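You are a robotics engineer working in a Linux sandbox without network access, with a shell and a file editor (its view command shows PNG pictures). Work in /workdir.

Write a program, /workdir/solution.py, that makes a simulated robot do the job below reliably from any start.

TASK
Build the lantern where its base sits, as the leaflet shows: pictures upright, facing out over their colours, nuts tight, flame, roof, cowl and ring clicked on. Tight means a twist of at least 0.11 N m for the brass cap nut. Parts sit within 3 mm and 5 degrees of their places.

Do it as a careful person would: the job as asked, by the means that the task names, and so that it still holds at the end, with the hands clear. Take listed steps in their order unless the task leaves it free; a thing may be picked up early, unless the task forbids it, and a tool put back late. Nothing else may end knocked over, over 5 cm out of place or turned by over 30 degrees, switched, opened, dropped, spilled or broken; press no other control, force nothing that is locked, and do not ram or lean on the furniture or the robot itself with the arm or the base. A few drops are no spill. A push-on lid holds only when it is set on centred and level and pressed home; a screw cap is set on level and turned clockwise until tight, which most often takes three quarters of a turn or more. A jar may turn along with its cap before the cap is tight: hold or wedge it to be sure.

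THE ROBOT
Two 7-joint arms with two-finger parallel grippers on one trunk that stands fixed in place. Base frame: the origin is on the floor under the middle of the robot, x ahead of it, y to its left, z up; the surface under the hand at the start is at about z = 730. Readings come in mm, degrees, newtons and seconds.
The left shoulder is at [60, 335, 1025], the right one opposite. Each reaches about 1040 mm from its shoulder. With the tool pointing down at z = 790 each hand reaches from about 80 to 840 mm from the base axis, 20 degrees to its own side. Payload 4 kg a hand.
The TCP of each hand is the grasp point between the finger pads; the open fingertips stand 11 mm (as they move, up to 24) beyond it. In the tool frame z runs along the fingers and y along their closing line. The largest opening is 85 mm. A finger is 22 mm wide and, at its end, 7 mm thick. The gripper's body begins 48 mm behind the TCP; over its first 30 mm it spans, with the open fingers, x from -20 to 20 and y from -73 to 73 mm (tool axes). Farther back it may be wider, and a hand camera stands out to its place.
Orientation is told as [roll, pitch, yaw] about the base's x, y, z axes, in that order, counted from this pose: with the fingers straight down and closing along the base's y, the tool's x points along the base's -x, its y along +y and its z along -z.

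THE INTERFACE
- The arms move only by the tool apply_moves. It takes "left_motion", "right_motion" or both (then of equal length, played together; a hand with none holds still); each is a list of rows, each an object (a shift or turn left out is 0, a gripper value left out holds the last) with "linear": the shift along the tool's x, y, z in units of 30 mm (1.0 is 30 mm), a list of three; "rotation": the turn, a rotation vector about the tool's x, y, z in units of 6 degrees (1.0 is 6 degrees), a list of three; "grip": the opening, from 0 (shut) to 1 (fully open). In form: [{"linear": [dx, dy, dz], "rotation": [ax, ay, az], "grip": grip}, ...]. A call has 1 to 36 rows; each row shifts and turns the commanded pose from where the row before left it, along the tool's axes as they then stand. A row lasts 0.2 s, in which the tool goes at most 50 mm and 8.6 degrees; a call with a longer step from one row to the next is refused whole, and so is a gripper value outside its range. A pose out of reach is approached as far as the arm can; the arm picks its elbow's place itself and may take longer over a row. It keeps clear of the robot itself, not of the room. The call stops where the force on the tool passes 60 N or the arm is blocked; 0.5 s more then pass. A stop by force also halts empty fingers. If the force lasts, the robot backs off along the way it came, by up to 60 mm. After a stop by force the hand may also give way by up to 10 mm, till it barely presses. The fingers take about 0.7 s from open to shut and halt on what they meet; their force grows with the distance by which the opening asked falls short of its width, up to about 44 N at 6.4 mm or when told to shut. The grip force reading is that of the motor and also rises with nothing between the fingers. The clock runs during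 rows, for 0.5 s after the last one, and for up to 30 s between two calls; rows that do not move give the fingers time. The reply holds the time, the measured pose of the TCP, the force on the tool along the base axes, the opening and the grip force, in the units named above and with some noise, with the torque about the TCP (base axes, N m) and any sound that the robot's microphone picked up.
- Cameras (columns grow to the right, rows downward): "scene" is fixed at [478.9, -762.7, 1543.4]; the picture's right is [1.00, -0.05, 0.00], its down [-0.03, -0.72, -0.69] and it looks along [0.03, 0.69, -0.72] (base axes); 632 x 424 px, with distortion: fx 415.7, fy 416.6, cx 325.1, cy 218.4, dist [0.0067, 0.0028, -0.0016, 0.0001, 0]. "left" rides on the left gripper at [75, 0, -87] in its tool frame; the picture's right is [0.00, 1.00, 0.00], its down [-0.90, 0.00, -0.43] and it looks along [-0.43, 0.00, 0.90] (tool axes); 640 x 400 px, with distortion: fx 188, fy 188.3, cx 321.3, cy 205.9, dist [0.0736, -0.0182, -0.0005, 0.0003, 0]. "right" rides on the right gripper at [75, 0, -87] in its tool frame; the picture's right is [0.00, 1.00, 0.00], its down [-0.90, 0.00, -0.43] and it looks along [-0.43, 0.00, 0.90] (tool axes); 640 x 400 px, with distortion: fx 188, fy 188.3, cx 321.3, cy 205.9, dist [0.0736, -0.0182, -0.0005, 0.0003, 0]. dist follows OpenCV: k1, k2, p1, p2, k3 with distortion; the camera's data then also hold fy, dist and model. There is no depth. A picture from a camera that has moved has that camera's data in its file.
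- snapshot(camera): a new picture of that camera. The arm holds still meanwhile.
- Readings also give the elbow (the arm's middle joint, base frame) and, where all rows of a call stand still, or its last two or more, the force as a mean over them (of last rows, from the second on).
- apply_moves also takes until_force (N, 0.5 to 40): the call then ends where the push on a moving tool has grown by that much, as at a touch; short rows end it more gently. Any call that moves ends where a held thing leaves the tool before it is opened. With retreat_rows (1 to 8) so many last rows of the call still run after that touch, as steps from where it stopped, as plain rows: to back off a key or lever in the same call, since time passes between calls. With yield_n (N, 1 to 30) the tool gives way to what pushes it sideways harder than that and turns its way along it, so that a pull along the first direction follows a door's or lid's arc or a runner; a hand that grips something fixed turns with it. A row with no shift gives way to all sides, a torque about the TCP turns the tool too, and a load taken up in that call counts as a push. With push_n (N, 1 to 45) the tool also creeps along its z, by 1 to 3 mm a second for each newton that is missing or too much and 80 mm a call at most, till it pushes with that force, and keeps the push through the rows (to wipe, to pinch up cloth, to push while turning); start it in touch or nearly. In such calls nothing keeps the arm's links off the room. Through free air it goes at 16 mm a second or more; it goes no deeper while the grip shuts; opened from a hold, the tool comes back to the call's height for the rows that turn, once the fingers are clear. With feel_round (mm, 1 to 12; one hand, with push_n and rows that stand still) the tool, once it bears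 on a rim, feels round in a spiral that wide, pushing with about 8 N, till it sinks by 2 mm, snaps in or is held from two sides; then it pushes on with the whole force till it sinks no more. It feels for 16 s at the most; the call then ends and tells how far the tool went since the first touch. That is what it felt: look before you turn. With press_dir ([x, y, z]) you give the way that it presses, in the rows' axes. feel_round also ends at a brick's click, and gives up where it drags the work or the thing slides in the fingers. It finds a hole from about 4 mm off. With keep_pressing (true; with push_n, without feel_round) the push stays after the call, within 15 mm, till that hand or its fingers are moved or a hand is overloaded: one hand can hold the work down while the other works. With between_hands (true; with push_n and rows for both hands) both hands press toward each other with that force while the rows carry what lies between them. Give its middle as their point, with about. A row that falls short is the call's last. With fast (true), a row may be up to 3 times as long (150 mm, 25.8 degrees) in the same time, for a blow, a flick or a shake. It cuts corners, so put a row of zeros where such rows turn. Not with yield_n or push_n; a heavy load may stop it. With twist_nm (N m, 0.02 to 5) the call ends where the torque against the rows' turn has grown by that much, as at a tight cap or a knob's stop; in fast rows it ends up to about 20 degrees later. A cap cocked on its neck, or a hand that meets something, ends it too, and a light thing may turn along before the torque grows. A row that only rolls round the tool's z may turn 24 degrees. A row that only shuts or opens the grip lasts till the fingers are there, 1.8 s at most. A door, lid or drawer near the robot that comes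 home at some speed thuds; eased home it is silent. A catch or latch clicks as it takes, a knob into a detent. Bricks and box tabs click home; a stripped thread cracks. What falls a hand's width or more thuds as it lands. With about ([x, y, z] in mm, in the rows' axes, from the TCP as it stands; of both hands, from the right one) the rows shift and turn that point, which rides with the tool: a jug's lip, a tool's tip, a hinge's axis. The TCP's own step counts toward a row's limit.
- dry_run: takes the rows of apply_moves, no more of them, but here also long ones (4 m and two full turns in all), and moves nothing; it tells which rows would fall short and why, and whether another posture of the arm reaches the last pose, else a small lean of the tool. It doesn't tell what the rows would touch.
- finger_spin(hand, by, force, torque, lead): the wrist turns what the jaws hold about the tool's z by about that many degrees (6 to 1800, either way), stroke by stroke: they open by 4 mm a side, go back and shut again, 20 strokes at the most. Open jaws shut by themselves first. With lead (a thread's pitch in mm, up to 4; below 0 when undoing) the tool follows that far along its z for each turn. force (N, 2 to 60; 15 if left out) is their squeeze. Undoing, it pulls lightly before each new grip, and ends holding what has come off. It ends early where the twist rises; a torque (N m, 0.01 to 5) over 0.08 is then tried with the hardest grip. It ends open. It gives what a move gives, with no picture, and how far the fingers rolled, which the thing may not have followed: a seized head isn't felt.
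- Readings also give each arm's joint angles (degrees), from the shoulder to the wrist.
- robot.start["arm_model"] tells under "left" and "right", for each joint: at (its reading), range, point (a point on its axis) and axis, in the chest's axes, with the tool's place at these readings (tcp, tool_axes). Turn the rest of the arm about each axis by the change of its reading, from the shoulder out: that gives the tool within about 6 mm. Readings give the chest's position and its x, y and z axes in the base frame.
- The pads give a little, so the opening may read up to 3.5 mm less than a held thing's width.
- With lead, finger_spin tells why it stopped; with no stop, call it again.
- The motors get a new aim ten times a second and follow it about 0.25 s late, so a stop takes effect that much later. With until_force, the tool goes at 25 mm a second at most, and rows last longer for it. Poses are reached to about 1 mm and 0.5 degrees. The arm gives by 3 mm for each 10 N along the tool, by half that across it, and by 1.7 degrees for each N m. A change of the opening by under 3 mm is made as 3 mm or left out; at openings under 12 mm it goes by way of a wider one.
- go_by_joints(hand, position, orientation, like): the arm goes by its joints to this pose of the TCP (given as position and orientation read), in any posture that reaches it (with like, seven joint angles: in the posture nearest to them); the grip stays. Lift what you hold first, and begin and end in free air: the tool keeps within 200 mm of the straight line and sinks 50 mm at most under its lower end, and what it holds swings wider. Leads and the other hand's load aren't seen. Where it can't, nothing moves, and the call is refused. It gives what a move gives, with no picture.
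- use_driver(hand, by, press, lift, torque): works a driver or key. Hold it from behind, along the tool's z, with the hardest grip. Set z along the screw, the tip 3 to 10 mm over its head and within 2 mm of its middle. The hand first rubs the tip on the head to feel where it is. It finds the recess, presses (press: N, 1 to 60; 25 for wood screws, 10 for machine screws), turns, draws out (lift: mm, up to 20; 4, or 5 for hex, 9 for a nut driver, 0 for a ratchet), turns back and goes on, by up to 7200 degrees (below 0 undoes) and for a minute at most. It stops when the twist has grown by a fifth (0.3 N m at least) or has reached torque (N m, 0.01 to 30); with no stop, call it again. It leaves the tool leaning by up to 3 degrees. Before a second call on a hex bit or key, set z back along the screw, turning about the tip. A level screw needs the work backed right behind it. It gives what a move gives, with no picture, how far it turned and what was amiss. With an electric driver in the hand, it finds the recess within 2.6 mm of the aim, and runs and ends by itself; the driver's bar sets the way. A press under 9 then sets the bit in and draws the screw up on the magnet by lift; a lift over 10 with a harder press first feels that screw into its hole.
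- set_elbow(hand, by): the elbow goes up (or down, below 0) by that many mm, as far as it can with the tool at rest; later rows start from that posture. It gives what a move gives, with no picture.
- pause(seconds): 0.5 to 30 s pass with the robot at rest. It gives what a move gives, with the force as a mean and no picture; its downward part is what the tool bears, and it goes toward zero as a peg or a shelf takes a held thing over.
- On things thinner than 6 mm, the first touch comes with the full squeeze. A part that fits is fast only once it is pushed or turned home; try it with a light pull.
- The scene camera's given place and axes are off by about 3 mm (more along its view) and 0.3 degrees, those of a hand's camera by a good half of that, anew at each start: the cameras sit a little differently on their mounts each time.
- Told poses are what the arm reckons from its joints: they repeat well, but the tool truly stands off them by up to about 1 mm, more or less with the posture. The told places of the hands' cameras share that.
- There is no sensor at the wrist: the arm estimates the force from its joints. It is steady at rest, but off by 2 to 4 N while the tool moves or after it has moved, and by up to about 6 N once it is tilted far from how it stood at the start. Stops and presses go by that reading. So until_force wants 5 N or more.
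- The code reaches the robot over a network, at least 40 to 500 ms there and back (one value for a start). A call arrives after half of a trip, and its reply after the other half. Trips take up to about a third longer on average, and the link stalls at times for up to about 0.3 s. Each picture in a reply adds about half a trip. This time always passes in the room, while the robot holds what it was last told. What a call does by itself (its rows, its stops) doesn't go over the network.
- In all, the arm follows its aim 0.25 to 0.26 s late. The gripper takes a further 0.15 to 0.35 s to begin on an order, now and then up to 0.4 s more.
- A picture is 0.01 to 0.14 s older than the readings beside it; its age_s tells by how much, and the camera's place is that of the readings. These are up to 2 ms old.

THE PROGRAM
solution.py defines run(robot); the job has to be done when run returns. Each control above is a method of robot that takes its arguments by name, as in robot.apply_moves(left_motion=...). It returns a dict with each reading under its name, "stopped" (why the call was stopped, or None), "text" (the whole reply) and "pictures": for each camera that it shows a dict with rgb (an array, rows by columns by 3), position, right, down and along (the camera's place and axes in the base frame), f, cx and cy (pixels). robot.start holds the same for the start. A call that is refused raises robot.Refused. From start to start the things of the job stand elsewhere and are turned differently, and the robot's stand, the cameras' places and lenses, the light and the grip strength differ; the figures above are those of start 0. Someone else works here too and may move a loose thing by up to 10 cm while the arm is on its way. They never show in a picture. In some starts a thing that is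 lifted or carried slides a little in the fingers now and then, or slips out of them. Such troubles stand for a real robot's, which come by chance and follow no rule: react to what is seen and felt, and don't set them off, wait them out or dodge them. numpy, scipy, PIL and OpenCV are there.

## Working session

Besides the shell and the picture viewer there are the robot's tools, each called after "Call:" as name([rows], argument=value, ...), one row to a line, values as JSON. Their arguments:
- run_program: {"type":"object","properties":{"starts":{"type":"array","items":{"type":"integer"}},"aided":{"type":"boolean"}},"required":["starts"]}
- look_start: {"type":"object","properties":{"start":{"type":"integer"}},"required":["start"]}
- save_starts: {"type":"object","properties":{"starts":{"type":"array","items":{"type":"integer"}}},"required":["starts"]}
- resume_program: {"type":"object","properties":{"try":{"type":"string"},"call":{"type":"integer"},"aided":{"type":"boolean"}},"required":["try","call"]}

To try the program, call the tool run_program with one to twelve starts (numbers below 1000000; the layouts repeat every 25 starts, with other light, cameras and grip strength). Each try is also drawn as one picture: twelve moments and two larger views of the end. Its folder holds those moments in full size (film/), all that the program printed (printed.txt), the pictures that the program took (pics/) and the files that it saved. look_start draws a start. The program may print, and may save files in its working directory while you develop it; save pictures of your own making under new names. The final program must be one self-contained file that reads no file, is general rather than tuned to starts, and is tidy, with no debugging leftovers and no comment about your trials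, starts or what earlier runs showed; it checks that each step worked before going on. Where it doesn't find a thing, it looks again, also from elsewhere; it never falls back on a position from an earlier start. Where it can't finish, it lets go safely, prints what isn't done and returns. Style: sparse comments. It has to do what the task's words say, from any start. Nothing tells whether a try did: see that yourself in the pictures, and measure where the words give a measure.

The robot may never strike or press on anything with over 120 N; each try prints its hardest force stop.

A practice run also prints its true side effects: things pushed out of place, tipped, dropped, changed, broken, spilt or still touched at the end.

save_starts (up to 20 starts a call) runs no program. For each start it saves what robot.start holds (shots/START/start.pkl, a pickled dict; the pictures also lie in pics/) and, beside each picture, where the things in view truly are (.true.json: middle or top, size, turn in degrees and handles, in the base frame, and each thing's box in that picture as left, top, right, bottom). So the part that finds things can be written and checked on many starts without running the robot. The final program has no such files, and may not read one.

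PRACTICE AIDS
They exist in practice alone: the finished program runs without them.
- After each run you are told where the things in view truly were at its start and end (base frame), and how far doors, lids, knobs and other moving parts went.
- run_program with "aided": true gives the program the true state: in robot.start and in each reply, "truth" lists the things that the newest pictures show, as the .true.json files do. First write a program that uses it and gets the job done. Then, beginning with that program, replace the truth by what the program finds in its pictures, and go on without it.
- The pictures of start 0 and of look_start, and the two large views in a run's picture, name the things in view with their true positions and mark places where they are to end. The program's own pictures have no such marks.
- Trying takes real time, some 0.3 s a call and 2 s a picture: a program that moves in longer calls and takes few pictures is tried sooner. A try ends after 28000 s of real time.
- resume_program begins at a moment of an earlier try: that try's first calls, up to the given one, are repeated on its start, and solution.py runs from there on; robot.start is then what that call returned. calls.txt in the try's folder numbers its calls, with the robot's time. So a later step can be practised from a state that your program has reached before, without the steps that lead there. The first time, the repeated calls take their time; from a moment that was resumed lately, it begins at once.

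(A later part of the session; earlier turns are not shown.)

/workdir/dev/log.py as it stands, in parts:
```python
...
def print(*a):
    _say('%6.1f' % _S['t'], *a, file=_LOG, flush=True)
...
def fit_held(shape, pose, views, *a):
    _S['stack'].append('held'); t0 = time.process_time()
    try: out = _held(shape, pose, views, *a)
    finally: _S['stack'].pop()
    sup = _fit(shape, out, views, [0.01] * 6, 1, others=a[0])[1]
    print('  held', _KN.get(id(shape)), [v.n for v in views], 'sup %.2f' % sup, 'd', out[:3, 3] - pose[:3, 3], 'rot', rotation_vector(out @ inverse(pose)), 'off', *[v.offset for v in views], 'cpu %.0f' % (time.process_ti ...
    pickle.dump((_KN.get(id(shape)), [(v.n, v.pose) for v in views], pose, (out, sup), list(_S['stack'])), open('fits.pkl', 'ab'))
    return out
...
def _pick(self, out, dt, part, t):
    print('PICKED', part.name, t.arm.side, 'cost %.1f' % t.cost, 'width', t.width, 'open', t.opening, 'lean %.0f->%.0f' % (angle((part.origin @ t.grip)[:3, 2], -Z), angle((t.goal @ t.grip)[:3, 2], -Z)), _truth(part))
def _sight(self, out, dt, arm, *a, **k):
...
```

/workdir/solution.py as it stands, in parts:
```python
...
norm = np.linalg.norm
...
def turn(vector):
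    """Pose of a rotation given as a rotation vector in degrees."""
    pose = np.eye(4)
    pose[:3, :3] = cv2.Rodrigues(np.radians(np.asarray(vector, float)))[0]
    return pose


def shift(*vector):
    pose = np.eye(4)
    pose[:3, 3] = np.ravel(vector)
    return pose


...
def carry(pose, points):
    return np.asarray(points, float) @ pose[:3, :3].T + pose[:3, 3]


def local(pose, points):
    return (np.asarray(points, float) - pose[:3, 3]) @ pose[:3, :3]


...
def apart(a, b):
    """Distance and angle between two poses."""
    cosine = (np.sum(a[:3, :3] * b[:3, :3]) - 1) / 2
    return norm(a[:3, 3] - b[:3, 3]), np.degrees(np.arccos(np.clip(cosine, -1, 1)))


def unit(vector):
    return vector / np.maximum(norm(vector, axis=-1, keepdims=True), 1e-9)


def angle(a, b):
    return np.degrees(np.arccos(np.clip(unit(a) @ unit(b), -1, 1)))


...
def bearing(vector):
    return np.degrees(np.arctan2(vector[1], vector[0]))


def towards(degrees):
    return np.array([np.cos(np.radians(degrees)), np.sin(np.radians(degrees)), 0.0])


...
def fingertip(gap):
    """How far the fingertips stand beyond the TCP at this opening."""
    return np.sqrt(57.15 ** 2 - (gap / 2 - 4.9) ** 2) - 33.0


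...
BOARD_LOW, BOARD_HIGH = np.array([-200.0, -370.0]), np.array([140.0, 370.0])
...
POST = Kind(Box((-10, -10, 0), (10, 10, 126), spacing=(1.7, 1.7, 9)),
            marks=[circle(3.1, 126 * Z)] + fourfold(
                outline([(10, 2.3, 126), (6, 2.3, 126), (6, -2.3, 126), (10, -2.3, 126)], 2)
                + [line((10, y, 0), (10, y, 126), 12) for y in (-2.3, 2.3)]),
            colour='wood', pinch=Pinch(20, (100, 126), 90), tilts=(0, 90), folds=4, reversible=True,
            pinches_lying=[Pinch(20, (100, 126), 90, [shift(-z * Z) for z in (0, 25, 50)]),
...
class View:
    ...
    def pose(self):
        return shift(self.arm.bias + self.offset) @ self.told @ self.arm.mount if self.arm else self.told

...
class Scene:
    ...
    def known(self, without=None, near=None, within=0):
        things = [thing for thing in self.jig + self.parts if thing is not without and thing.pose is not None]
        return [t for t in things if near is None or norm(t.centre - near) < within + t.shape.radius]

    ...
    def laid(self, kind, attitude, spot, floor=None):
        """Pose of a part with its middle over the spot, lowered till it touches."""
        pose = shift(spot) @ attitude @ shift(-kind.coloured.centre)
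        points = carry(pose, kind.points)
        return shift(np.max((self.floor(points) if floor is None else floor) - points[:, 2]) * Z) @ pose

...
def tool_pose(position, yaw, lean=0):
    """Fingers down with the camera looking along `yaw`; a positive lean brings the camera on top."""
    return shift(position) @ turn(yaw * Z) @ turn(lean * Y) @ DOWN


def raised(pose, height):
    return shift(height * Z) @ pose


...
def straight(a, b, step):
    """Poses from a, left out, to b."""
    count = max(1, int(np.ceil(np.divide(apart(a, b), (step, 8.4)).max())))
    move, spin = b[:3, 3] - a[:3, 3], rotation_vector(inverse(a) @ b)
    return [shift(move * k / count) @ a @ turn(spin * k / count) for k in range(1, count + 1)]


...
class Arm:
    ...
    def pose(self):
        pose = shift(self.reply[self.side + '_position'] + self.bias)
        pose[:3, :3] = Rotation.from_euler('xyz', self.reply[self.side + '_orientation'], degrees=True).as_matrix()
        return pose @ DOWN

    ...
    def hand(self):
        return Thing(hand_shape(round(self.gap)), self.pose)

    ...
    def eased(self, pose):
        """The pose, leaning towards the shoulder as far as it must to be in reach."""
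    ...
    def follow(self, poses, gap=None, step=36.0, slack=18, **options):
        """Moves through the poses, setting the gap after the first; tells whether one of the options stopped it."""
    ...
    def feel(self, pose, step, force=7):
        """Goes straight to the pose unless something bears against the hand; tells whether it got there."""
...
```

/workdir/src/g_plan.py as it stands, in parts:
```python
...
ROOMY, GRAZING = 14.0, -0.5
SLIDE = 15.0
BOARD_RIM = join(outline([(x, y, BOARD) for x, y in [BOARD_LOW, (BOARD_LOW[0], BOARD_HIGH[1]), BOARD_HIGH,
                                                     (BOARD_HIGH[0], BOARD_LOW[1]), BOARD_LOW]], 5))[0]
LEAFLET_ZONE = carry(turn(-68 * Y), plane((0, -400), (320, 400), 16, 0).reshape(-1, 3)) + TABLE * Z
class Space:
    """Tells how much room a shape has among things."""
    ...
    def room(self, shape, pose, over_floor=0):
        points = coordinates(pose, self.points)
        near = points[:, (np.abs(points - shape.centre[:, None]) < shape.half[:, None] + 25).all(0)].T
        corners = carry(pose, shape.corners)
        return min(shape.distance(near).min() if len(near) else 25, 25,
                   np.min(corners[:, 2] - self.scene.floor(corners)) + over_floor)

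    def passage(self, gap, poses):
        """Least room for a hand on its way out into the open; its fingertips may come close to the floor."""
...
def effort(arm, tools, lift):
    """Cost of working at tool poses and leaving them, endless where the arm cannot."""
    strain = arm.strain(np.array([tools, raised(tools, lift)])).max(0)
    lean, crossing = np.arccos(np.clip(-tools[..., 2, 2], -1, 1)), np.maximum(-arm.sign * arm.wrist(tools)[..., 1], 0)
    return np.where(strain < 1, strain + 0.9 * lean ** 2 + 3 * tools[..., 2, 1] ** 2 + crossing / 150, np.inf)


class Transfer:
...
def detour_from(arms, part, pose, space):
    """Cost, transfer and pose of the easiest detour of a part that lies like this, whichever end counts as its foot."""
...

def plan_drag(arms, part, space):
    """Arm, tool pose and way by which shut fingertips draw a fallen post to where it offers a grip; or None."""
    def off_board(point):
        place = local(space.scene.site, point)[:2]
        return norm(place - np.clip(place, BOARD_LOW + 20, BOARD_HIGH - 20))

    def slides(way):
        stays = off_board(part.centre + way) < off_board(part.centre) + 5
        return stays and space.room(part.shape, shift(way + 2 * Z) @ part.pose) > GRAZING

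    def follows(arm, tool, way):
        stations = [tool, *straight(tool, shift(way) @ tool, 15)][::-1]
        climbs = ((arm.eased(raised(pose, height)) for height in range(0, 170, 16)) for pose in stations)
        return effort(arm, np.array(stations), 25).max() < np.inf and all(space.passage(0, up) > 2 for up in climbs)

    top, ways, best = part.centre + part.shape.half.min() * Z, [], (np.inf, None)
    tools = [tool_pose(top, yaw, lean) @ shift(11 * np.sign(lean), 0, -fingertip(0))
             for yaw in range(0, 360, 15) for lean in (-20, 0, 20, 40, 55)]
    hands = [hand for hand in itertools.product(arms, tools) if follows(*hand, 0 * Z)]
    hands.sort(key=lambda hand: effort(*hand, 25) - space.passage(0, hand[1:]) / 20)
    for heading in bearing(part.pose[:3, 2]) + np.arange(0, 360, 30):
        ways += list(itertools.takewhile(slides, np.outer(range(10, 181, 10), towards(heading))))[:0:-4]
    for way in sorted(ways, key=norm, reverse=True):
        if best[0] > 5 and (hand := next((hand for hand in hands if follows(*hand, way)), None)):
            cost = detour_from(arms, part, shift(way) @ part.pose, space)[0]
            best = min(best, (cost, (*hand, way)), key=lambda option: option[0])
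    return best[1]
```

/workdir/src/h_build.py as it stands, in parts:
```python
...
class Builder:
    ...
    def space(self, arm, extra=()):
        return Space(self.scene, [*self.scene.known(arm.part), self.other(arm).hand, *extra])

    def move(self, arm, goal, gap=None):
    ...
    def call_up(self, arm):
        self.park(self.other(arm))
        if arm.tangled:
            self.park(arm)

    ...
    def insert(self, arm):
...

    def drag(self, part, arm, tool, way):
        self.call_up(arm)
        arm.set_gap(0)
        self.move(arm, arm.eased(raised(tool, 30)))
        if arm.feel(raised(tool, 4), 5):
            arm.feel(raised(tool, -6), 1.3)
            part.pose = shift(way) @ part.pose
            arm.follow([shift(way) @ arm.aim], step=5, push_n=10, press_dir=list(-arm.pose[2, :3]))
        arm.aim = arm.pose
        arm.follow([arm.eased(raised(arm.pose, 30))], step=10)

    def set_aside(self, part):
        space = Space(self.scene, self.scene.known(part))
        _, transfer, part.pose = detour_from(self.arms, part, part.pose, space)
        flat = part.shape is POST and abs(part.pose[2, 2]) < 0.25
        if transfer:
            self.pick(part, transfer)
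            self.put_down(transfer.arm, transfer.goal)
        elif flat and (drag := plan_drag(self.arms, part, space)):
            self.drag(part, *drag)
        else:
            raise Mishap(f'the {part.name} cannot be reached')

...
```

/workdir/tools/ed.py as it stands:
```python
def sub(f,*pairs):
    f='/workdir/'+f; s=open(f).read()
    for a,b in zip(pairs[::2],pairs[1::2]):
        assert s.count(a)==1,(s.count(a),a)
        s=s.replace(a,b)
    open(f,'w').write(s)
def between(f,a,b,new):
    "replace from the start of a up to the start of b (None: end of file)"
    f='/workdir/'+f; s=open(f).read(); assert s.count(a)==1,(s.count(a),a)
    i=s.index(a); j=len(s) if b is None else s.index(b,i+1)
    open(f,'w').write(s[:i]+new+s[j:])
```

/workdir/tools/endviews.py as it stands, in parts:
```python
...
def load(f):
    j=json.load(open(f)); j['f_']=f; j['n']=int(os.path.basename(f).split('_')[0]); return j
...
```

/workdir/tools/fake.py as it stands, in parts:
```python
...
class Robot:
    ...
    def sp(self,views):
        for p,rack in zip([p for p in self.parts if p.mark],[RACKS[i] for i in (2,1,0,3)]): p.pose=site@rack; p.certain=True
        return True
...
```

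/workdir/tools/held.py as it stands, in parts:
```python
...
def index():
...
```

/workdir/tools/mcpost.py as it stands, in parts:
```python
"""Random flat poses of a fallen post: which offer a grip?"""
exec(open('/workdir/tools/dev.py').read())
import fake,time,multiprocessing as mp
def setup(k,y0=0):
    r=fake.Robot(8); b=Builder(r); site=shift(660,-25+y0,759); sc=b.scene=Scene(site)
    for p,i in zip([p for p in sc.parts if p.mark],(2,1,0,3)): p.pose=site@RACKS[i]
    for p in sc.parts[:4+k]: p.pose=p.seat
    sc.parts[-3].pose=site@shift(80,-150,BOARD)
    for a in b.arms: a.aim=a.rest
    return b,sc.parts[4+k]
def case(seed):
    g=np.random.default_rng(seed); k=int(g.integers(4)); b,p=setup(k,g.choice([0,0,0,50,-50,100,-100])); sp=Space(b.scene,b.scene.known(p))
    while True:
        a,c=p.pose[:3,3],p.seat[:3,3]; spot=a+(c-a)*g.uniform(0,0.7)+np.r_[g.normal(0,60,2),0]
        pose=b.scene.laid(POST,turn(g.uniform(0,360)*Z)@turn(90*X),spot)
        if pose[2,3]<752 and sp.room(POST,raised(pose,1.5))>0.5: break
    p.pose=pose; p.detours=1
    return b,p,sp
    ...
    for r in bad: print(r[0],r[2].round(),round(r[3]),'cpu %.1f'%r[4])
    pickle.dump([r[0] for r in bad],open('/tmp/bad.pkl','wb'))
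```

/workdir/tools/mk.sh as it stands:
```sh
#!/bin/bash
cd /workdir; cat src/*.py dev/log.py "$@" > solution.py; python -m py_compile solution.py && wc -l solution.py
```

```bash
cd /workdir && grep -E "Trouble|MOVED|PICKED|LOCATED|GAVE|DONE|LOWERED|push_n|heard|failed" runs/031_start915/log.txt | sed -E 's/ M \[.*q \[[^]]*\]//' | cut -c1-190 | awk '$1>1135' | head -90
```

```text
1162.9     l set_aside 18 {'push_n': 10} [707.2 326.3 772.2] [   0.    0. -180.] F [-0.6  0.5 -0.3] heard: thud
1240.3 LOCATED post [707.7 232.4 749.7] cpu 27 TRUE-est [-0.7 -0.4 -0.7] tilt 90/89.3 yaw 23.0
1269.4     l set_aside 18 {'push_n': 10} [708.2 322.6 773.3] [  0.1   0.1 179.8] F [0.1 0.7 0.1] heard: thud
1353.7 LOCATED post [708.  229.5 749.7] cpu 30 TRUE-est [-1.  -0.5 -0.7] tilt 90/89.7 yaw 23.0
1383.7 MOVED leaf panel [662.0, 280.0, 797.0] [663.0, 285.0, 800.0] 5 install/set_aside
1383.7     l set_aside 21 {'push_n': 10} [710.4 328.9 772.7] [   0.1   -0.2 -179.9] F [-1.2 -1.1  8.5] heard: thud
1385.0 MOVED leaf panel [663.0, 285.0, 800.0] [662.0, 280.0, 797.0] 3 install/set_aside
1472.4 LOCATED post [707.3 227.2 749.1] cpu 40 TRUE-est [-0.3 -1.2 -0.1] tilt 90/90.0 yaw 23.0
1485.9 Trouble: the left hand has no clear way.
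1487.8 MOVED candle cup [661.0, -25.0, 762.0] [655.0, -21.0, 762.0] 0 recover
1487.8 MOVED candle body [662.0, -25.0, 775.0] [655.0, -21.0, 775.0] 0 recover
1487.8 MOVED battery [662.0, -25.0, 784.0] [656.0, -21.0, 784.0] 0 recover
1487.8 MOVED grooved post [760.0, 310.0, 802.0] [749.0, 315.0, 802.0] 0 recover
1487.8 MOVED grooved post [707.0, 226.0, 749.0] [697.0, 230.0, 749.0] 90 recover
1487.8 MOVED grooved post [715.0, 29.0, 814.0] [708.0, 34.0, 814.0] 0 recover
1487.8 MOVED grooved post [715.0, -80.0, 814.0] [710.0, -76.0, 814.0] 0 recover
1487.8 MOVED leaf panel [662.0, 280.0, 797.0] [651.0, 284.0, 797.0] 3 recover
1487.8 MOVED sun panel [560.0, 165.0, 797.0] [551.0, 167.0, 797.0] 0 recover
1487.8 MOVED wave panel [560.0, 280.0, 797.0] [547.0, 282.0, 797.0] 2 recover
1487.8 MOVED flower panel [662.0, 165.0, 797.0] [653.0, 169.0, 798.0] 4 recover
1487.8 MOVED top frame [715.0, -310.0, 755.0] [713.0, -306.0, 755.0] 0 recover
1487.8 MOVED flame top [662.0, -25.0, 819.0] [655.0, -21.0, 819.0] 0 recover
1487.8 MOVED brass cap nut [524.0, 306.0, 749.0] [513.0, 307.0, 749.0] 0 recover
1487.8 MOVED brass cap nut [641.0, -180.0, 749.0] [637.0, -177.0, 749.0] 0 recover
1487.8 MOVED brass cap nut [522.0, 256.0, 749.0] [512.0, 257.0, 749.0] 0 recover
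1490.7 Trouble: the left hand has no clear way.
1495.5 MOVED flower panel [652.0, 170.0, 801.0] [659.0, 160.0, 855.0] 3 recover
1499.7 MOVED leaf panel [651.0, 284.0, 797.0] [562.0, 468.0, 731.0] 90 recover/park/move
1499.7 MOVED flower panel [659.0, 160.0, 855.0] [479.0, 529.0, 946.0] 16 recover/park/move
1504.3 MOVED flower panel [479.0, 529.0, 946.0] [107.0, 468.0, 1.0] 90 install/locate/inspect
1504.3     l inspect 18  [713.8 226.6 859.2] [  0.2  -0.3 178.2] F [-0.4 -0.1 -0.1] heard: thud, thud, thud
1512.7 LOCATED post [696.5 230.9 749.1] cpu 3 TRUE-est [-0.5 -0.9 -0.1] tilt 90/89.9 yaw 18.0
1512.7 GAVE UP post the post offers no grip
1533.2 PICKED post left cost 0.7 width 20 open 38 lean 9->9 TRUE-est [-12.3   0.3  -0.7] tilt 1/0.2 yaw -91.0
1554.7 LOWERED post proud 145.1 TRUE-est [-4.5  0.  -0.6] tilt 4/0.2 yaw -91.0
1570.0     l insert 2 {'push_n': 8, 'feel_round': 3} [608.6  34.9 937.5] [   1.2   12.9 -179.7] F [0.1 0.  0.5] the left tool went since the first touch: [-1.3, 4.8, -80.4]
1577.8 LOWERED post proud -0.2 TRUE-est [-7.3 -0.4 -0.3] tilt 1/1.0 yaw -91.0
1580.7 Trouble: the post is not seen in its seat.
1603.6 LOCATED post [597.4  33.3 813.9] cpu 15 TRUE-est [ 0.6 -0.3  0.1] tilt 0/0.3 yaw -90.0
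1636.9 PICKED post left cost 0.6 width 20 open 38 lean 9->9 TRUE-est [ 0.2 -1.   0.9] tilt 0/0.2 yaw -90.0
1655.3 LOWERED post proud 142.6 TRUE-est [-1.  -0.3  0.8] tilt 2/0.1 yaw -90.0
1669.9     l insert 2 {'push_n': 8, 'feel_round': 3} [604.6  21.1 935.8] [   1.8    8.5 -179.4] F [-0.5  0.3  0.8] the left tool went since the first touch: [-2.2, -8.0, -80.3]
1672.9 LOWERED post proud 48.6 TRUE-est [-2.6 -0.6  0.8] tilt 3/2.3 yaw -90.0
1701.5 LOWERED post proud 145.0 TRUE-est [-1.3 -0.2 -1.7] tilt 1/0.3 yaw -90.0
1712.1     l insert 2 {'push_n': 8, 'feel_round': 3} [601.9  35.3 981.3] [   1.     9.8 -179.8] F [-0.7  0.  -1.8] the left tool went since the first touch: [-1.9, 5.3, -34.6] stopped in row
1713.4 LOWERED post proud 109.4 TRUE-est [-2.9  0.2 -1.1] tilt 4/1.3 yaw -90.0
1739.8 LOWERED post proud 134.2 TRUE-est [-2.5 -0.8 10.3] tilt 0/0.2 yaw -90.0
1757.0     l insert 2 {'push_n': 8, 'feel_round': 3} [ 600.3   24.2 1011.3] [  -0.4   14.9 -180. ] F [3.8 2.6 8. ] the left tool went since the first touch: [-1.7, -5.0, -4.4]
1759.3 LOWERED post proud 129.9 TRUE-est [-5.3 -0.4 10.6] tilt 3/1.8 yaw -90.0
1783.7 LOWERED post proud 144.5 TRUE-est [ 0.1 -0.1 -0.8] tilt 0/0.2 yaw -90.0
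1800.9     l insert 2 {'push_n': 8, 'feel_round': 3} [ 595.7   24.7 1010.5] [   0.4   19.  -179.6] F [ 2.2 -0.5  8.7] the left tool went since the first touch: [-7.2, -4.9, -4.3]
1802.8 LOWERED post proud 140.4 TRUE-est [-1.7  0.6  0.3] tilt 1/1.4 yaw -90.0
1828.1 LOWERED post proud 143.6 TRUE-est [-2.2  0.9  1. ] tilt 0/0.2 yaw -90.0
1843.4     l insert 2 {'push_n': 8, 'feel_round': 3} [594.4  34.9 934. ] [   1.    19.7 -179.9] F [-0.6 -1.2  0.7] the left tool went since the first touch: [-3.3, 4.0, -80.2]
1851.2 LOWERED post proud -0.7 TRUE-est [-3.8  0.8  0.3] tilt 1/1.2 yaw -90.0
1854.1 DONE post real 2274 TRUE-est [-7.7  2.9 -0.6] tilt 0/0.0 yaw -90.0
1875.6 Trouble: the fingers missed the flower panel.
1948.9 LOCATED flower panel [549.2 165.4 791.5] cpu 38 TRUE-est [-442.2  302.6 -790.5] tilt 90/2.6 yaw -97.0
1948.9 Trouble: the flower panel cannot be reached.
1995.9 LOCATED flower panel [551.2 191.  807.6] cpu 11 TRUE-est [-444.2  277.  -806.6] tilt 90/86.1 yaw -97.0
2042.3 MOVED wave panel [549.0, 282.0, 797.0] [591.0, 284.0, 856.0] 42 install/set_aside/pick/lift
2042.3 PICKED flower panel left cost 9.8 width 10 open 28 lean 66->27 TRUE-est [-469.5  277.7 -862.2] tilt 90/86.0 yaw -97.0
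2049.4 MOVED wave panel [591.0, 284.0, 856.0] [664.0, 144.0, 941.0] 89 install/set_aside/put_down/insert/move
2059.3 MOVED wave panel [664.0, 144.0, 941.0] [664.0, 146.0, 931.0] 90 install/set_aside/put_down/insert
2068.9 MOVED wave panel [663.0, 144.0, 927.0] [663.0, 144.0, 891.0] 90 install/set_aside/put_down/insert/lower
2068.9 LOWERED flower panel proud -13.7 TRUE-est [-558.1  304.5 -783.7] tilt 90/0.4 yaw -97.0
2070.2 MOVED wave panel [663.0, 144.0, 891.0] [660.0, 162.0, 807.0] 90 install/set_aside/put_down/insert/release
2071.8 MOVED wave panel [660.0, 162.0, 807.0] [608.0, 164.0, 760.0] 90 install/set_aside/put_down/insert/release
2071.8 Trouble: the flower panel is not seen in its seat.
2100.3 LOCATED flower panel [608.8 164.3 760.1] cpu 12 TRUE-est [-501.8  303.7 -759.1] tilt 90/90.2 yaw -97.0
2143.8 Trouble: the fingers missed the flower panel.
2149.9 MOVED grooved post [599.0, 31.0, 814.0] [599.0, 30.0, 822.0] 0 recover/park/move
2160.1 LOCATED flower panel [608.7 163.9 760.3] cpu 16 TRUE-est [-501.7  304.1 -759.3] tilt 90/90.3 yaw -97.0
2213.6 MOVED wave panel [608.0, 165.0, 763.0] [608.0, 154.0, 892.0] 130 install/set_aside/pick/lift
2213.6 PICKED flower panel right cost 10.3 width 10 open 18 lean 57->48 TRUE-est [-503.2  313.2 -891.4] tilt 90/50.0 yaw -97.0
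2222.4 MOVED wave panel [608.0, 154.0, 892.0] [667.0, 164.0, 890.0] 175 install/set_aside/put_down/insert/move
2224.6 MOVED wave panel [667.0, 164.0, 890.0] [666.0, 165.0, 849.0] 178 install/set_aside/put_down/insert/move
2234.0 MOVED wave panel [666.0, 165.0, 849.0] [667.0, 164.0, 825.0] 180 install/set_aside/put_down/insert
2241.3 LOWERED flower panel proud 19.5 TRUE-est [-560.8  301.6 -816.4] tilt 90/0.2 yaw -97.0
2245.8 LOWERED flower panel proud 19.6 TRUE-est [-561.2  301.  -816.5] tilt 90/0.3 yaw -97.0
2246.9 MOVED wave panel [667.0, 165.0, 817.0] [666.0, 166.0, 824.0] 180 install/set_aside/put_down/insert
2270.8 LOWERED flower panel proud 19.5 TRUE-est [-560.4  300.9 -816.4] tilt 90/0.4 yaw -97.0
2275.3 LOWERED flower panel proud 20.5 TRUE-est [-559.4  302.5 -817.3] tilt 90/0.6 yaw -97.0
2276.4 MOVED wave panel [666.0, 166.0, 818.0] [666.0, 167.0, 824.0] 179 install/set_aside/put_down/insert
2300.2 LOWERED flower panel proud 19.2 TRUE-est [-562.1  302.5 -816. ] tilt 90/0.2 yaw -97.0
2305.6 LOWERED flower panel proud 19.4 TRUE-est [-561.6  301.2 -816. ] tilt 90/0.8 yaw -97.0
2306.6 MOVED wave panel [668.0, 166.0, 817.0] [668.0, 166.0, 825.0] 179 install/set_aside/put_down/insert
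2330.7 LOWERED flower panel proud 19.3 TRUE-est [-560.4  302.3 -816.1] tilt 90/0.3 yaw -97.0
2337.1 LOWERED flower panel proud 19.2 TRUE-est [-560.1  303.1 -815.9] tilt 90/0.4 yaw -97.0
2338.2 MOVED wave panel [667.0, 165.0, 817.0] [666.0, 165.0, 824.0] 179 install/set_aside/put_down/insert
```

```bash
cd /workdir && awk '$1>1455 && $1<1500' runs/031_start915/log.txt | grep -v "MOVED\|look \|  fit\|recognise\|trace" | sed -E 's/ M \[[^]]*\]//' | cut -c1-200
```

```text
1459.4     r move 23  [ 445.9 -525.8  999.3] [ -0.2  -0.2 179.9] F [-0.9  1.2  0.4] g 85.2 0.0 q [-60  28 -50  90  22  73   6]
1463.9     l inspect 18  [712.9 227.4 854. ] [  0.    0.  179.9] F [-0.3  0.4  0.1] g 85.2 0.1 q [  0  61 -28  46  25  77 -20]
1468.8     l inspect 18  [708.2 314.  894.8] [  0.  -19.9 -90. ] F [ 0.3 -0.7  0.8] g 85.2 0.0 q [-15  58 -20  47  -3  78 -86]
1472.4     l inspect 12  [654.3 134.4 838.5] [   0.2   20.1 -120.2] F [ 1.   0.2 -0.1] g 85.2 0.2 q [  26   53   -5   66   27   64 -101]
1472.4 LOCATED post [707.3 227.2 749.1] cpu 40 TRUE-est [-0.3 -1.2 -0.1] tilt 90/90.0 yaw 23.0
1485.9     l set_aside 1  [658.3 131.3 839.6] [   0.    19.7 -118.4] F [12.3 -6.4  0.5] g 17.1 42.6 q [  26   54   -5   63   26   66 -102]
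1485.9 Trouble: the left hand has no clear way.
1487.8     l recover 12 {'until_force': 15} [650.7 136.3 841.3] [  -2.4   17.9 -115.8] F [-1.7  0.8  1.9] g 14.9 43.5 q [  24   55   -5   60   24   70 -101] stopped in row 5 (left hand): the force on 
1489.3     l recover 13 {'until_force': 15} [650.7 137.4 842.5] [  -2.6   17.4 -114.6] F [ 2.1  0.3 -0.6] g 13.6 43.0 q [  24   55   -5   59   23   71 -102] stopped in row 4 (left hand): the force on 
1490.7     l recover 13 {'until_force': 15} [650.4 137.7 842.9] [  -2.9   17.2 -113.1] F [2.7 0.1 0.3] g 12.7 42.4 q [  24   56   -5   58   22   72 -102] stopped in row 4 (left hand): the force on the
1490.7 Trouble: the left hand has no clear way.
1492.4     l recover 12 {'until_force': 15} [650.7 137.6 845.5] [  -2.6   16.8 -111.5] F [ 3.6 -2.1  2.3] g 12.1 42.6 q [  24   56   -4   57   21   73 -103] stopped in row 4 (left hand): the force on 
1495.5     l recover 12 {'until_force': 15} [648.4 128.7 900.3] [  -3.1   17.4 -114.9] F [ 0.8 -0.1 -0.1] g 2.8 37.6 q [ 25  53  -5  53  21  79 -99]
1499.7     l move 17  [458.5 530.3 999.2] [  0.1  -0.3 178.5] F [-0.2 -0.4 -0.7] g 2.8 37.6 q [-45  24 -26  88  11  71  18]
```

```bash
cd /workdir && cmp solution.py old/solution_030.py && python - <<'E'
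import sys; sys.path.insert(0,'/workdir/tools')
from ed import sub
s=open('src/g_plan.py').read()
s=s[:s.index('def plan_drag')]+'''def plan_shove(arms, post, space):
    """Arm, tool pose, way and outcome of a push that brings a fallen post to where it offers a grip; or None."""
    def off_board(pose):
        place = local(space.scene.site, carry(pose, POST.centre))[:2]
        return norm(place - np.clip(place, BOARD_LOW + 20, BOARD_HIGH - 20))

    def pushed(contact, way):
        spin = np.cross(contact - post.centre, way) / POST.radius ** 2
        share = 1 / (1 + (spin[2] * POST.radius / norm(way)) ** 2)
        return shift(post.centre + share * way) @ turn(np.degrees(share * spin)) @ shift(-post.centre) @ post.pose

    def free(pose):
        return off_board(pose) < off_board(post.pose) + 5 and space.room(POST, raised(pose, 2)) > GRAZING

    def follows(arm, tool, way):
        stations = [tool, *straight(tool, shift(way) @ tool, 15)][::-1]
        climbs = ((arm.eased(raised(pose, height)) for height in range(0, 170, 16)) for pose in stations)
        return effort(arm, np.array(stations), 25).max() < np.inf and all(space.passage(SHUT, up) > 2 for up in climbs)

    shoves, best = [], (np.inf, None)
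    for heading, aside in itertools.product(bearing(post.pose[:3, 2]) + np.arange(0, 360, 90), (0, -0.7, 0.7)):
        course, ahead = shift(post.centre) @ turn(heading * Z), towards(heading)
        contact = carry(course, local(course, carry(post.pose, POST.corners)).max(0) * (-1, aside, 0))
        hands = [hand for hand in itertools.product(arms, pushers(contact, heading)) if follows(*hand, -RUN_UP * ahead)]
        hands.sort(key=lambda hand: effort(*hand, 25) - space.passage(SHUT, hand[1:]) / 20)
        possible = []
        for way in np.outer(range(10, 131, 10), ahead):
            hands = list(itertools.dropwhile(lambda hand: not follows(*hand, way), hands))
            if not hands or not free(pushed(contact, way)):
                break
            possible.append((*hands[0], way, pushed(contact, way)))
        shoves += [(abs(aside) - norm(shove[2]) / 100, shove) for shove in possible[:0:-4]]
    for _, shove in sorted(shoves, key=lambda option: option[0]):
        if best[0] > 5:
            best = min(best, (detour_from(arms, post, shove[3], space)[0], shove), key=lambda option: option[0])
    return best[1]


def pushers(contact, heading):
    """Tool poses whose shut fingertips touch a point from behind, as seen along the heading."""
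    ends = [(x, y, fingertip(SHUT)) for x in (-11, 11) for y in (-8.5, 8.5)]
    for yaw, lean in itertools.product(range(0, 360, 15), (-20, 0, 20, 40)):
        tool = tool_pose(0 * Z, heading + yaw, lean)
        tips = carry(tool, ends)
        leads = tips @ towards(heading)
        front = tips[leads > leads.max() - 1].mean(0)
        yield shift(contact - np.r_[front[:2], tips[:, 2].min() + 4]) @ tool
'''
s=s.replace("SLIDE = 15.0\n","SLIDE = 15.0\nSHUT, RUN_UP = 2, 10.0\n")
open('src/g_plan.py','w').write(s)
h=open('src/h_build.py').read()
a,b=h.index('    def drag('),h.index('    def set_aside(')
h=h[:a]+'''    def shove(self, post, arm, tool, way, outcome):
        start = shift(-RUN_UP * unit(way)) @ tool
        self.call_up(arm)
        self.move(arm, arm.eased(raised(start, 35)), SHUT)
        if arm.feel(start, 5):
            arm.feel(shift(way) @ tool, 4)
            post.pose = outcome if norm((arm.pose - tool)[:3, 3]) > norm(way) / 2 else post.pose
        arm.follow([shift(-3 * unit(way)) @ arm.aim, arm.eased(shift(35 * Z - 3 * unit(way)) @ arm.aim)], step=10)

'''+h[b:]
h=h.replace('''        elif flat and (drag := plan_drag(self.arms, part, space)):
            self.drag(part, *drag)
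''','''        elif flat and (shove := plan_shove(self.arms, part, space)):
            self.shove(part, *shove)
''')
open('src/h_build.py','w').write(h)
E
cat > /tmp/mc3.py <<'E'
NOMAIN=1
exec(open('/workdir/tools/mcpost.py').read())
def job(seed):
    if seed<0:
        b,p=setup(2); sp=Space(b.scene,b.scene.known(p)); p.pose=b.scene.laid(POST,turn(90*X),np.array([706,240,749.])); p.detours=1
    else: b,p,sp=case(seed)
    t0=time.process_time()
    if local(b.scene.site,p.centre)[0]>200: return
    d=plan_shove(b.arms,p,sp); dt=time.process_time()-t0
    s=d and (d[0].side,'lean %.0f'%angle(d[1][:3,2],-Z),'cam %.0f'%bearing(d[1][:3,0]),'room %.0f'%sp.passage(2,[d[1]]),'own %.0f'%Space(b.scene,[p]).passage(2,[raised(shift(-RUN_UP*unit(d[2]))@d[1],h) for h in (0,10,20,35)]),d[2][:2].round(),'turn %.0f'%apart(p.pose,d[3])[1],'cost %.1f'%detour_from(b.arms,p,d[3],sp)[0])
    print(seed,local(b.scene.site,p.centre).round()[:2],round(bearing(p.pose[:3,2])%180),'k',b.scene.parts.index(p)-4,*(s or [None]),'cpu %.0f'%dt,flush=True)
mp.Pool(2).map(job,[-1]+pickle.load(open('/tmp/bad.pkl','rb')),1)
E
OMP_NUM_THREADS=1 timeout 400 python /tmp/mc3.py
```

```text
1 [ 54. 202.] 108 k 1 None cpu 10
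4 [ 55. 244.] 65 k 2 None cpu 1
6 [ 85. 250.] 157 k 1 None cpu 1
-1 [ 46. 265.] 90 k 2 left lean 0 cam -165 room 7 own 5 [ 0. 60.] turn 6 cost 5.1 cpu 10
11 [ 68. 216.] 123 k 0 None cpu 1
9 [-36. 251.] 92 k 1 left lean 0 cam 2 room 5 own 4 [-3. 80.] turn 0 cost 2.5 cpu 7
13 [ 65. 172.] 118 k 3 None cpu 10
15 [-42. 269.] 110 k 3 None cpu 2
22 [ 49. 217.] 109 k 3 None cpu 2
27 [125. 116.] 92 k 0 left lean 20 cam -28 room 6 own 6 [-20.  -1.] turn 8 cost 4.3 cpu 8
19 [ 71. 192.] 107 k 2 left lean 0 cam -163 room 9 own 4 [ 15. -48.] turn 0 cost 9.8 cpu 10
35 [ 42. 230.] 80 k 0 None cpu 1
43 [ 60. 210.] 121 k 2 None cpu 1
44 [ 24. 116.] 155 k 2 left lean 20 cam 110 room 11 own 5 [-18.   8.] turn 2 cost 15.5 cpu 5
37 [132.  -8.] 92 k 0 right lean 20 cam 77 room 6 own 6 [ -4. 100.] turn 10 cost 3.1 cpu 10
46 [118. 138.] 89 k 2 left lean 20 cam 14 room 2 own 4 [ -1. -50.] turn 0 cost 4.0 cpu 3
57 [ 24. 108.] 15 k 0 None cpu 7
61 [146. 151.] 86 k 1 left lean 40 cam 41 room 8 own 1 [ -2. -30.] turn 3 cost 4.0 cpu 12
68 [116. 121.] 81 k 1 left lean 20 cam 6 room 8 own 4 [ -8. -49.] turn 5 cost 11.4 cpu 13
70 [ 91. 312.] 151 k 2 None cpu 6
73 [ 44. 293.] 102 k 3 left lean 20 cam 57 room 8 own 5 [-6. 29.] turn 0 cost 5.3 cpu 19
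71 [-41. 223.] 84 k 3 left lean 0 cam -6 room 5 own 4 [ -8. -80.] turn 8 cost 11.6 cpu 24
78 [125. 172.] 63 k 2 left lean 20 cam -27 room 8 own 4 [-18. -36.] turn 4 cost 11.6 cpu 10
```

```bash
cd /workdir && echo "REAL, GO_ON, TRIES = 720, 0, 2" >> exp/x31.py && tools/mk.sh exp/x31.py && python -c "compile(open('/workdir/solution.py').read(),'s','exec')" && awk 'length>120' src/*.py; tail -4 solution.py | cut -c1-150
```

```text
2382 solution.py
    P[6].pose = sc.laid(POST, turn(90 * X), np.array([706, 240, 749.]))
    for p in P[6:9]: self.persist(self.install, p)
Builder.build = _build
REAL, GO_ON, TRIES = 720, 0, 2
```

Call:
resume_program(try="030_start915", call=463, aided=true)

```text
start 915: the program ran to its end; ended at 1266 s after 181 calls; force stops 0; side effects: none; picture: runs/032_start915/film.png
truly, at the start (base frame, mm): candle cup middle [479.0, -229.0, 750.0], turned -76.0 degrees; candle body middle [508.0, -461.0, 750.0], turned -114.0 degrees; battery middle [515.0, -344.0, 764.0], turned -55.0 degrees; grooved post middle [760.0, 310.0, 802.0], turned -90.0 degrees; grooved post middle [760.0, 250.0, 802.0], turned -90.0 degrees; grooved post middle [760.0, 190.0, 802.0], turned -90.0 degrees; grooved post middle [760.0, 130.0, 802.0], turned -90.0 degrees; leaf panel middle [665.0, 280.0, 797.0], turned -90.0 degrees; sun panel middle [560.0, 165.0, 797.0], turned -90.0 degrees; wave panel middle [560.0, 280.0, 797.0], turned -90.0 degrees; flower panel middle [665.0, 165.0, 797.0], turned -90.0 degrees; top frame middle [715.0, -310.0, 755.0], turned -90.0 degrees; flame top middle [482.0, -153.0, 758.0], turned 36.0 degrees; brass cap nut middle [524.0, 306.0, 749.0], turned -86.0 degrees; brass cap nut middle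 [641.0, -180.0, 749.0], turned 166.0 degrees; brass cap nut middle [522.0, 256.0, 749.0], turned -158.0 degrees
truly, at the end (base frame, mm): candle cup middle [661.0, -25.0, 762.0], turned -63.0 degrees; candle body middle [662.0, -25.0, 775.0], turned -68.0 degrees; grooved post middle [606.0, 30.0, 814.0], turned -90.0 degrees; grooved post middle [606.0, -81.0, 814.0], turned 90.0 degrees; grooved post middle [716.0, 30.0, 814.0], turned -92.0 degrees; grooved post middle [716.0, -80.0, 814.0], turned -90.0 degrees; leaf panel middle [662.0, 280.0, 797.0], turned -90.0 degrees; sun panel middle [560.0, 165.0, 797.0], turned -90.0 degrees; wave panel middle [560.0, 280.0, 797.0], turned -90.0 degrees; flower panel middle [661.0, 30.0, 817.0], turned 180.0 degrees; top frame middle [715.0, -310.0, 755.0], turned -90.0 degrees; flame top middle [662.0, -25.0, 819.0], turned 149.0 degrees; brass cap nut middle [641.0, -180.0, 749.0], turned 166.0 degrees; brass cap nut middle [522.0, 256.0, 749.0], turned -158.0 degrees; brass cap nut middle [477.0, -12.0, 749.0], turned 66.0 degrees; lantern roof middle [740.0, -175.0, 773.0], turned 180.0 degrees
```

```bash
cd /workdir && cp old/solution_030.py solution.py; grep -E "Trouble|MOVED|PICKED|LOCATED|GAVE|DONE|LOWERED|l set_aside|heard|failed" runs/032_start915/log.txt | sed -E 's/ M \[.*q \[[^]]*\]//' | cut -c1-170 | head -40
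```

```text
 917.7 LOCATED post [707.2 240.8 749.3] cpu 3 TRUE-est [-1.2 -0.8 -0.3] tilt 90/89.9 yaw 165.0
 939.4     l set_aside 7 {'until_force': 7} [704.4 157.2 767.6] [ 0.1  0.2 14.6] F [0.1 0.2 1. ]
 943.6 MOVED grooved post [706.0, 240.0, 749.0] [707.0, 306.0, 749.0] 90 install/set_aside
 943.6     l set_aside 18 {'until_force': 7} [704.7 228.  767.9] [ 0.   0.2 14.6] F [-1.3  1.   0.3]
 945.3     l set_aside 5  [704.6 224.4 803.8] [ 0.   0.2 14.6] F [-1.   2.4 -0.7]
 958.5 LOCATED post [707.7 307.2 748.9] cpu 6 TRUE-est [-0.7 -1.2  0.1] tilt 90/89.9 yaw 27.0
 982.8 PICKED post left cost 2.2 width 20 open 38 lean 45->45 TRUE-est [-0.4  1.7  0.6] tilt 90/89.8 yaw 172.0
 984.6 MOVED grooved post [705.0, 306.0, 795.0] [704.0, 310.0, 749.0] 90 install/set_aside/put_down/move
 984.6     l move 31  [705.  363.3 923.7] [  0.7 -44.8 -89.9] F [-0.8  0.1  2.7] heard: thud stopped in row 5 (left hand): the held thing left the tool; the commanded pos
 984.6 Trouble: the post slipped out.
1027.7 LOCATED post [705.  310.9 748.9] cpu 19 TRUE-est [-1.  -0.9  0.1] tilt 90/89.8 yaw 27.0
1051.1 PICKED post left cost 2.1 width 20 open 38 lean 45->45 TRUE-est [-0.2  1.8  0.6] tilt 90/89.5 yaw -44.0
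1077.1 LOCATED post [513.1  72.3 802.9] cpu 5 TRUE-est [-1.1 -1.3 -0.9] tilt 0/0.4 yaw 120.0
1101.3 PICKED post right cost 0.7 width 20 open 38 lean 18->18 TRUE-est [-1.  -0.2 -1.2] tilt 0/0.4 yaw 120.0
1133.2 LOWERED post proud 0.4 TRUE-est [-0.3 -0.5 -1.2] tilt 1/0.2 yaw 90.0
1136.1 DONE post real 260 TRUE-est [ 0.2 -1.1 -0.6] tilt 0/0.0 yaw 90.0
1155.8 PICKED post left cost 0.7 width 20 open 38 lean 9->9 TRUE-est [ -0.5  -0.9 -16.2] tilt 1/0.8 yaw -90.0
1178.3 LOWERED post proud 130.7 TRUE-est [-0.6 -0.2  1.8] tilt 2/0.1 yaw -90.0
1198.2 LOWERED post proud -1.9 TRUE-est [-0.2 -0.5  1.4] tilt 1/0.9 yaw -90.0
1201.3 DONE post real 370 TRUE-est [-0.7 -1.1 -0.6] tilt 0/0.0 yaw -90.0
1221.6 PICKED flower panel left cost 0.9 width 3 open 21 lean 18->18 TRUE-est [-0.5 -0.6 -1.3] tilt 0/0.1 yaw -90.0
1252.1 LOWERED flower panel proud 1.1 TRUE-est [-0.5 -0.3 -1.2] tilt 1/0.0 yaw 180.0
1255.5 DONE flower panel real 456 TRUE-est [ 0.3 -0.1 -0.6] tilt 0/0.0 yaw 180.0
```

```bash
cd /workdir && python - <<'E'
import sys; sys.path.insert(0,'/workdir/tools')
from ed import sub
s=open('src/g_plan.py').read()
a,b=s.index('def plan_shove'),s.index('def pushers')
s=s[:a]+s[b:]+'\n\n'+s[a:b].rstrip()+'\n'
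open('src/g_plan.py','w').write(s)
sub('src/g_plan.py','''    def pushed(contact, way):
''','''    def pushed(contact, way):
        """Pushed off its middle, the post swings as it slides."""
''')
sub('src/h_build.py','''    def shove(self, post, arm, tool, way, outcome):
''','''    def shove(self, post, arm, tool, way, outcome):
        """Pushes a fallen post gently along the board with shut fingers."""
''')
E
cat src/*.py > solution.py && cp solution.py old/solution_033.py && rm -rf old/src_033 && cp -r src old/src_033 && diff old/solution_030.py solution.py | grep -c '^[<>]'; awk 'length>120' solution.py | wc -l; grep -nE "open\(|pickle|truth|import os|import time|drag" solution.py; sed -n '/    def shove/,/    def clear_ahead/p' solution.py; grep -n -B3 -A3 "^def pushers\|^def plan_shove\|-- building" solution.py | cut -c1-100; rm -f /tmp/smoke_start8/log.txt; OMP_NUM_THREADS=1 timeout 500 python tools/smoke.py 8 | grep -v strain | tail -5
```

```text
88
0
    def shove(self, post, arm, tool, way, outcome):
        """Pushes a fallen post gently along the board with shut fingers."""
        start = shift(-RUN_UP * unit(way)) @ tool
        self.call_up(arm)
        self.move(arm, arm.eased(raised(start, 35)), SHUT)
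        if arm.feel(start, 5):
            arm.feel(shift(way) @ tool, 4)
            post.pose = outcome if norm((arm.pose - tool)[:3, 3]) > norm(way) / 2 else post.pose
        arm.follow([shift(-3 * unit(way)) @ arm.aim, arm.eased(shift(35 * Z - 3 * unit(way)) @ arm.aim)], step=10)

    def set_aside(self, part):
        space = Space(self.scene, self.scene.known(part))
        _, transfer, part.pose = detour_from(self.arms, part, part.pose, space)
        flat = part.shape is POST and abs(part.pose[2, 2]) < 0.25
        if transfer:
            self.pick(part, transfer)
            self.put_down(transfer.arm, transfer.goal)
        elif flat and (shove := plan_shove(self.arms, part, space)):
            self.shove(part, *shove)
        else:
            raise Mishap(f'the {part.name} cannot be reached')

    def clear_ahead(self, part):
1629-    return min(options, key=lambda option: option[0])
1630-
1631-
1632:def pushers(contact, heading):
1633-    """Tool poses whose shut fingertips touch a point from behind, as seen along the heading.""
1634-    ends = [(x, y, fingertip(SHUT)) for x in (-11, 11) for y in (-8.5, 8.5)]
1635-    for yaw, lean in itertools.product(range(0, 360, 15), (-20, 0, 20, 40)):
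--
1640-        yield shift(contact - np.r_[front[:2], tips[:, 2].min() + 4]) @ tool
1641-
1642-
1643:def plan_shove(arms, post, space):
1644-    """Arm, tool pose, way and outcome of a push that brings a fallen post to where it offers a
1645-    def off_board(pose):
1646-        place = local(space.scene.site, carry(pose, POST.centre))[:2]
--
1679-    return best[1]
1680-
1681-
1682:# ---------------------------------------------------------------- building
1683-
1684-TABLE_HEIGHT = 730.0
1685-# Places of the left hand over the base, with yaw and lean; the right hand mirrors them.
The lantern is built.
sim 1578 calls 599 pics 169
```

```bash
cd /workdir && cat tools/sides.py | head -30; OMP_NUM_THREADS=1 timeout 500 python tools/sides.py 030
```

```text
"""Rectified outer faces of the four panels, and the candle, from the best picture after the panels went in."""
import sys,glob,json,os,cv2,numpy as np
exec(open('/workdir/tools/endviews.py').read().split('tiles=[]')[0])
rows=[]
for d in sorted(glob.glob(f'runs/{run}_start*')):
    s=int(d.split('start')[1]); c=np.array([660,-25+Y0.get(s%25,0),817.])
    J=sorted([load(f) for f in glob.glob(d+'/pics/*.json') if 'true' not in f and 'scene' not in f],key=lambda j:j['n'])
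    calls=[l.split()[3] for l in open(d+'/calls.txt')]; k=calls[:calls.index('finger_spin')].count('snapshot')
    J=[j for j in J if j['n']>0]; late=J[k-22:]; tiles=[]
    u,v=np.meshgrid(np.linspace(-70,70,140),np.linspace(-70,70,140))
    for a in (0,90,180,270,None):
        if a is None: n,x,y,m,pool=np.array([0,0,1.]),np.array([0,-1.,0]),np.array([-1.,0,0]),c+(0,0,5),J[k-22:k-10]
        else:
            n=np.array([np.cos(np.radians(a)),np.sin(np.radians(a)),0]); x=np.cross((0,0,1.),n); y=np.array([0,0,-1.]); m=c+56.5*n; pool=late
        def worth(j):
            w=j['position']-m; p=proj(j,m+np.array([30*i*x+40*l*y for i in(-1,0,1) for l in(-1,0,1)]))
            ok=(p[:,0]>0)&(p[:,0]<640)&(p[:,1]>0)&((p[:,1]<290)|((abs(p[:,0]-320)>130)&(p[:,1]<400)))
            return ok.mean()*(w@n)**(3 if a is None else 1)/np.linalg.norm(w)**(3 if a is None else 1.5)
        j=max(pool,key=worth)
        im=cv2.remap(cv2.imread(j['f_'][:-5]+'.png'),proj(j,m+u[...,None]*x+v[...,None]*y).astype(np.float32),None,cv2.INTER_CUBIC)
        w=j['position']-m
        im=np.uint8(255*(im/255)**0.65); cv2.putText(im,f'{s} {w@n/np.linalg.norm(w):.2f}',(3,12),0,0.4,(0,0,255),1); tiles.append(im)
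    rows.append(np.hstack(tiles))
if len(rows)%2: rows.append(0*rows[0])
cv2.imwrite('/tmp/m.png',np.vstack([np.hstack(rows[i:i+2]) for i in range(0,len(rows),2)]))Traceback (most recent call last):
  File "/workdir/tools/sides.py", line 8, in <module>
    calls=[l.split()[3] for l in open(d+'/calls.txt')]; k=calls[:calls.index('finger_spin')].count('snapshot')
                                                                 ~~~~~~~~~~~^^^^^^^^^^^^^^^
ValueError: 'finger_spin' is not in list
```

View /tmp/m.png

```text
The path /tmp/m.png does not exist. Please provide a valid path.
```

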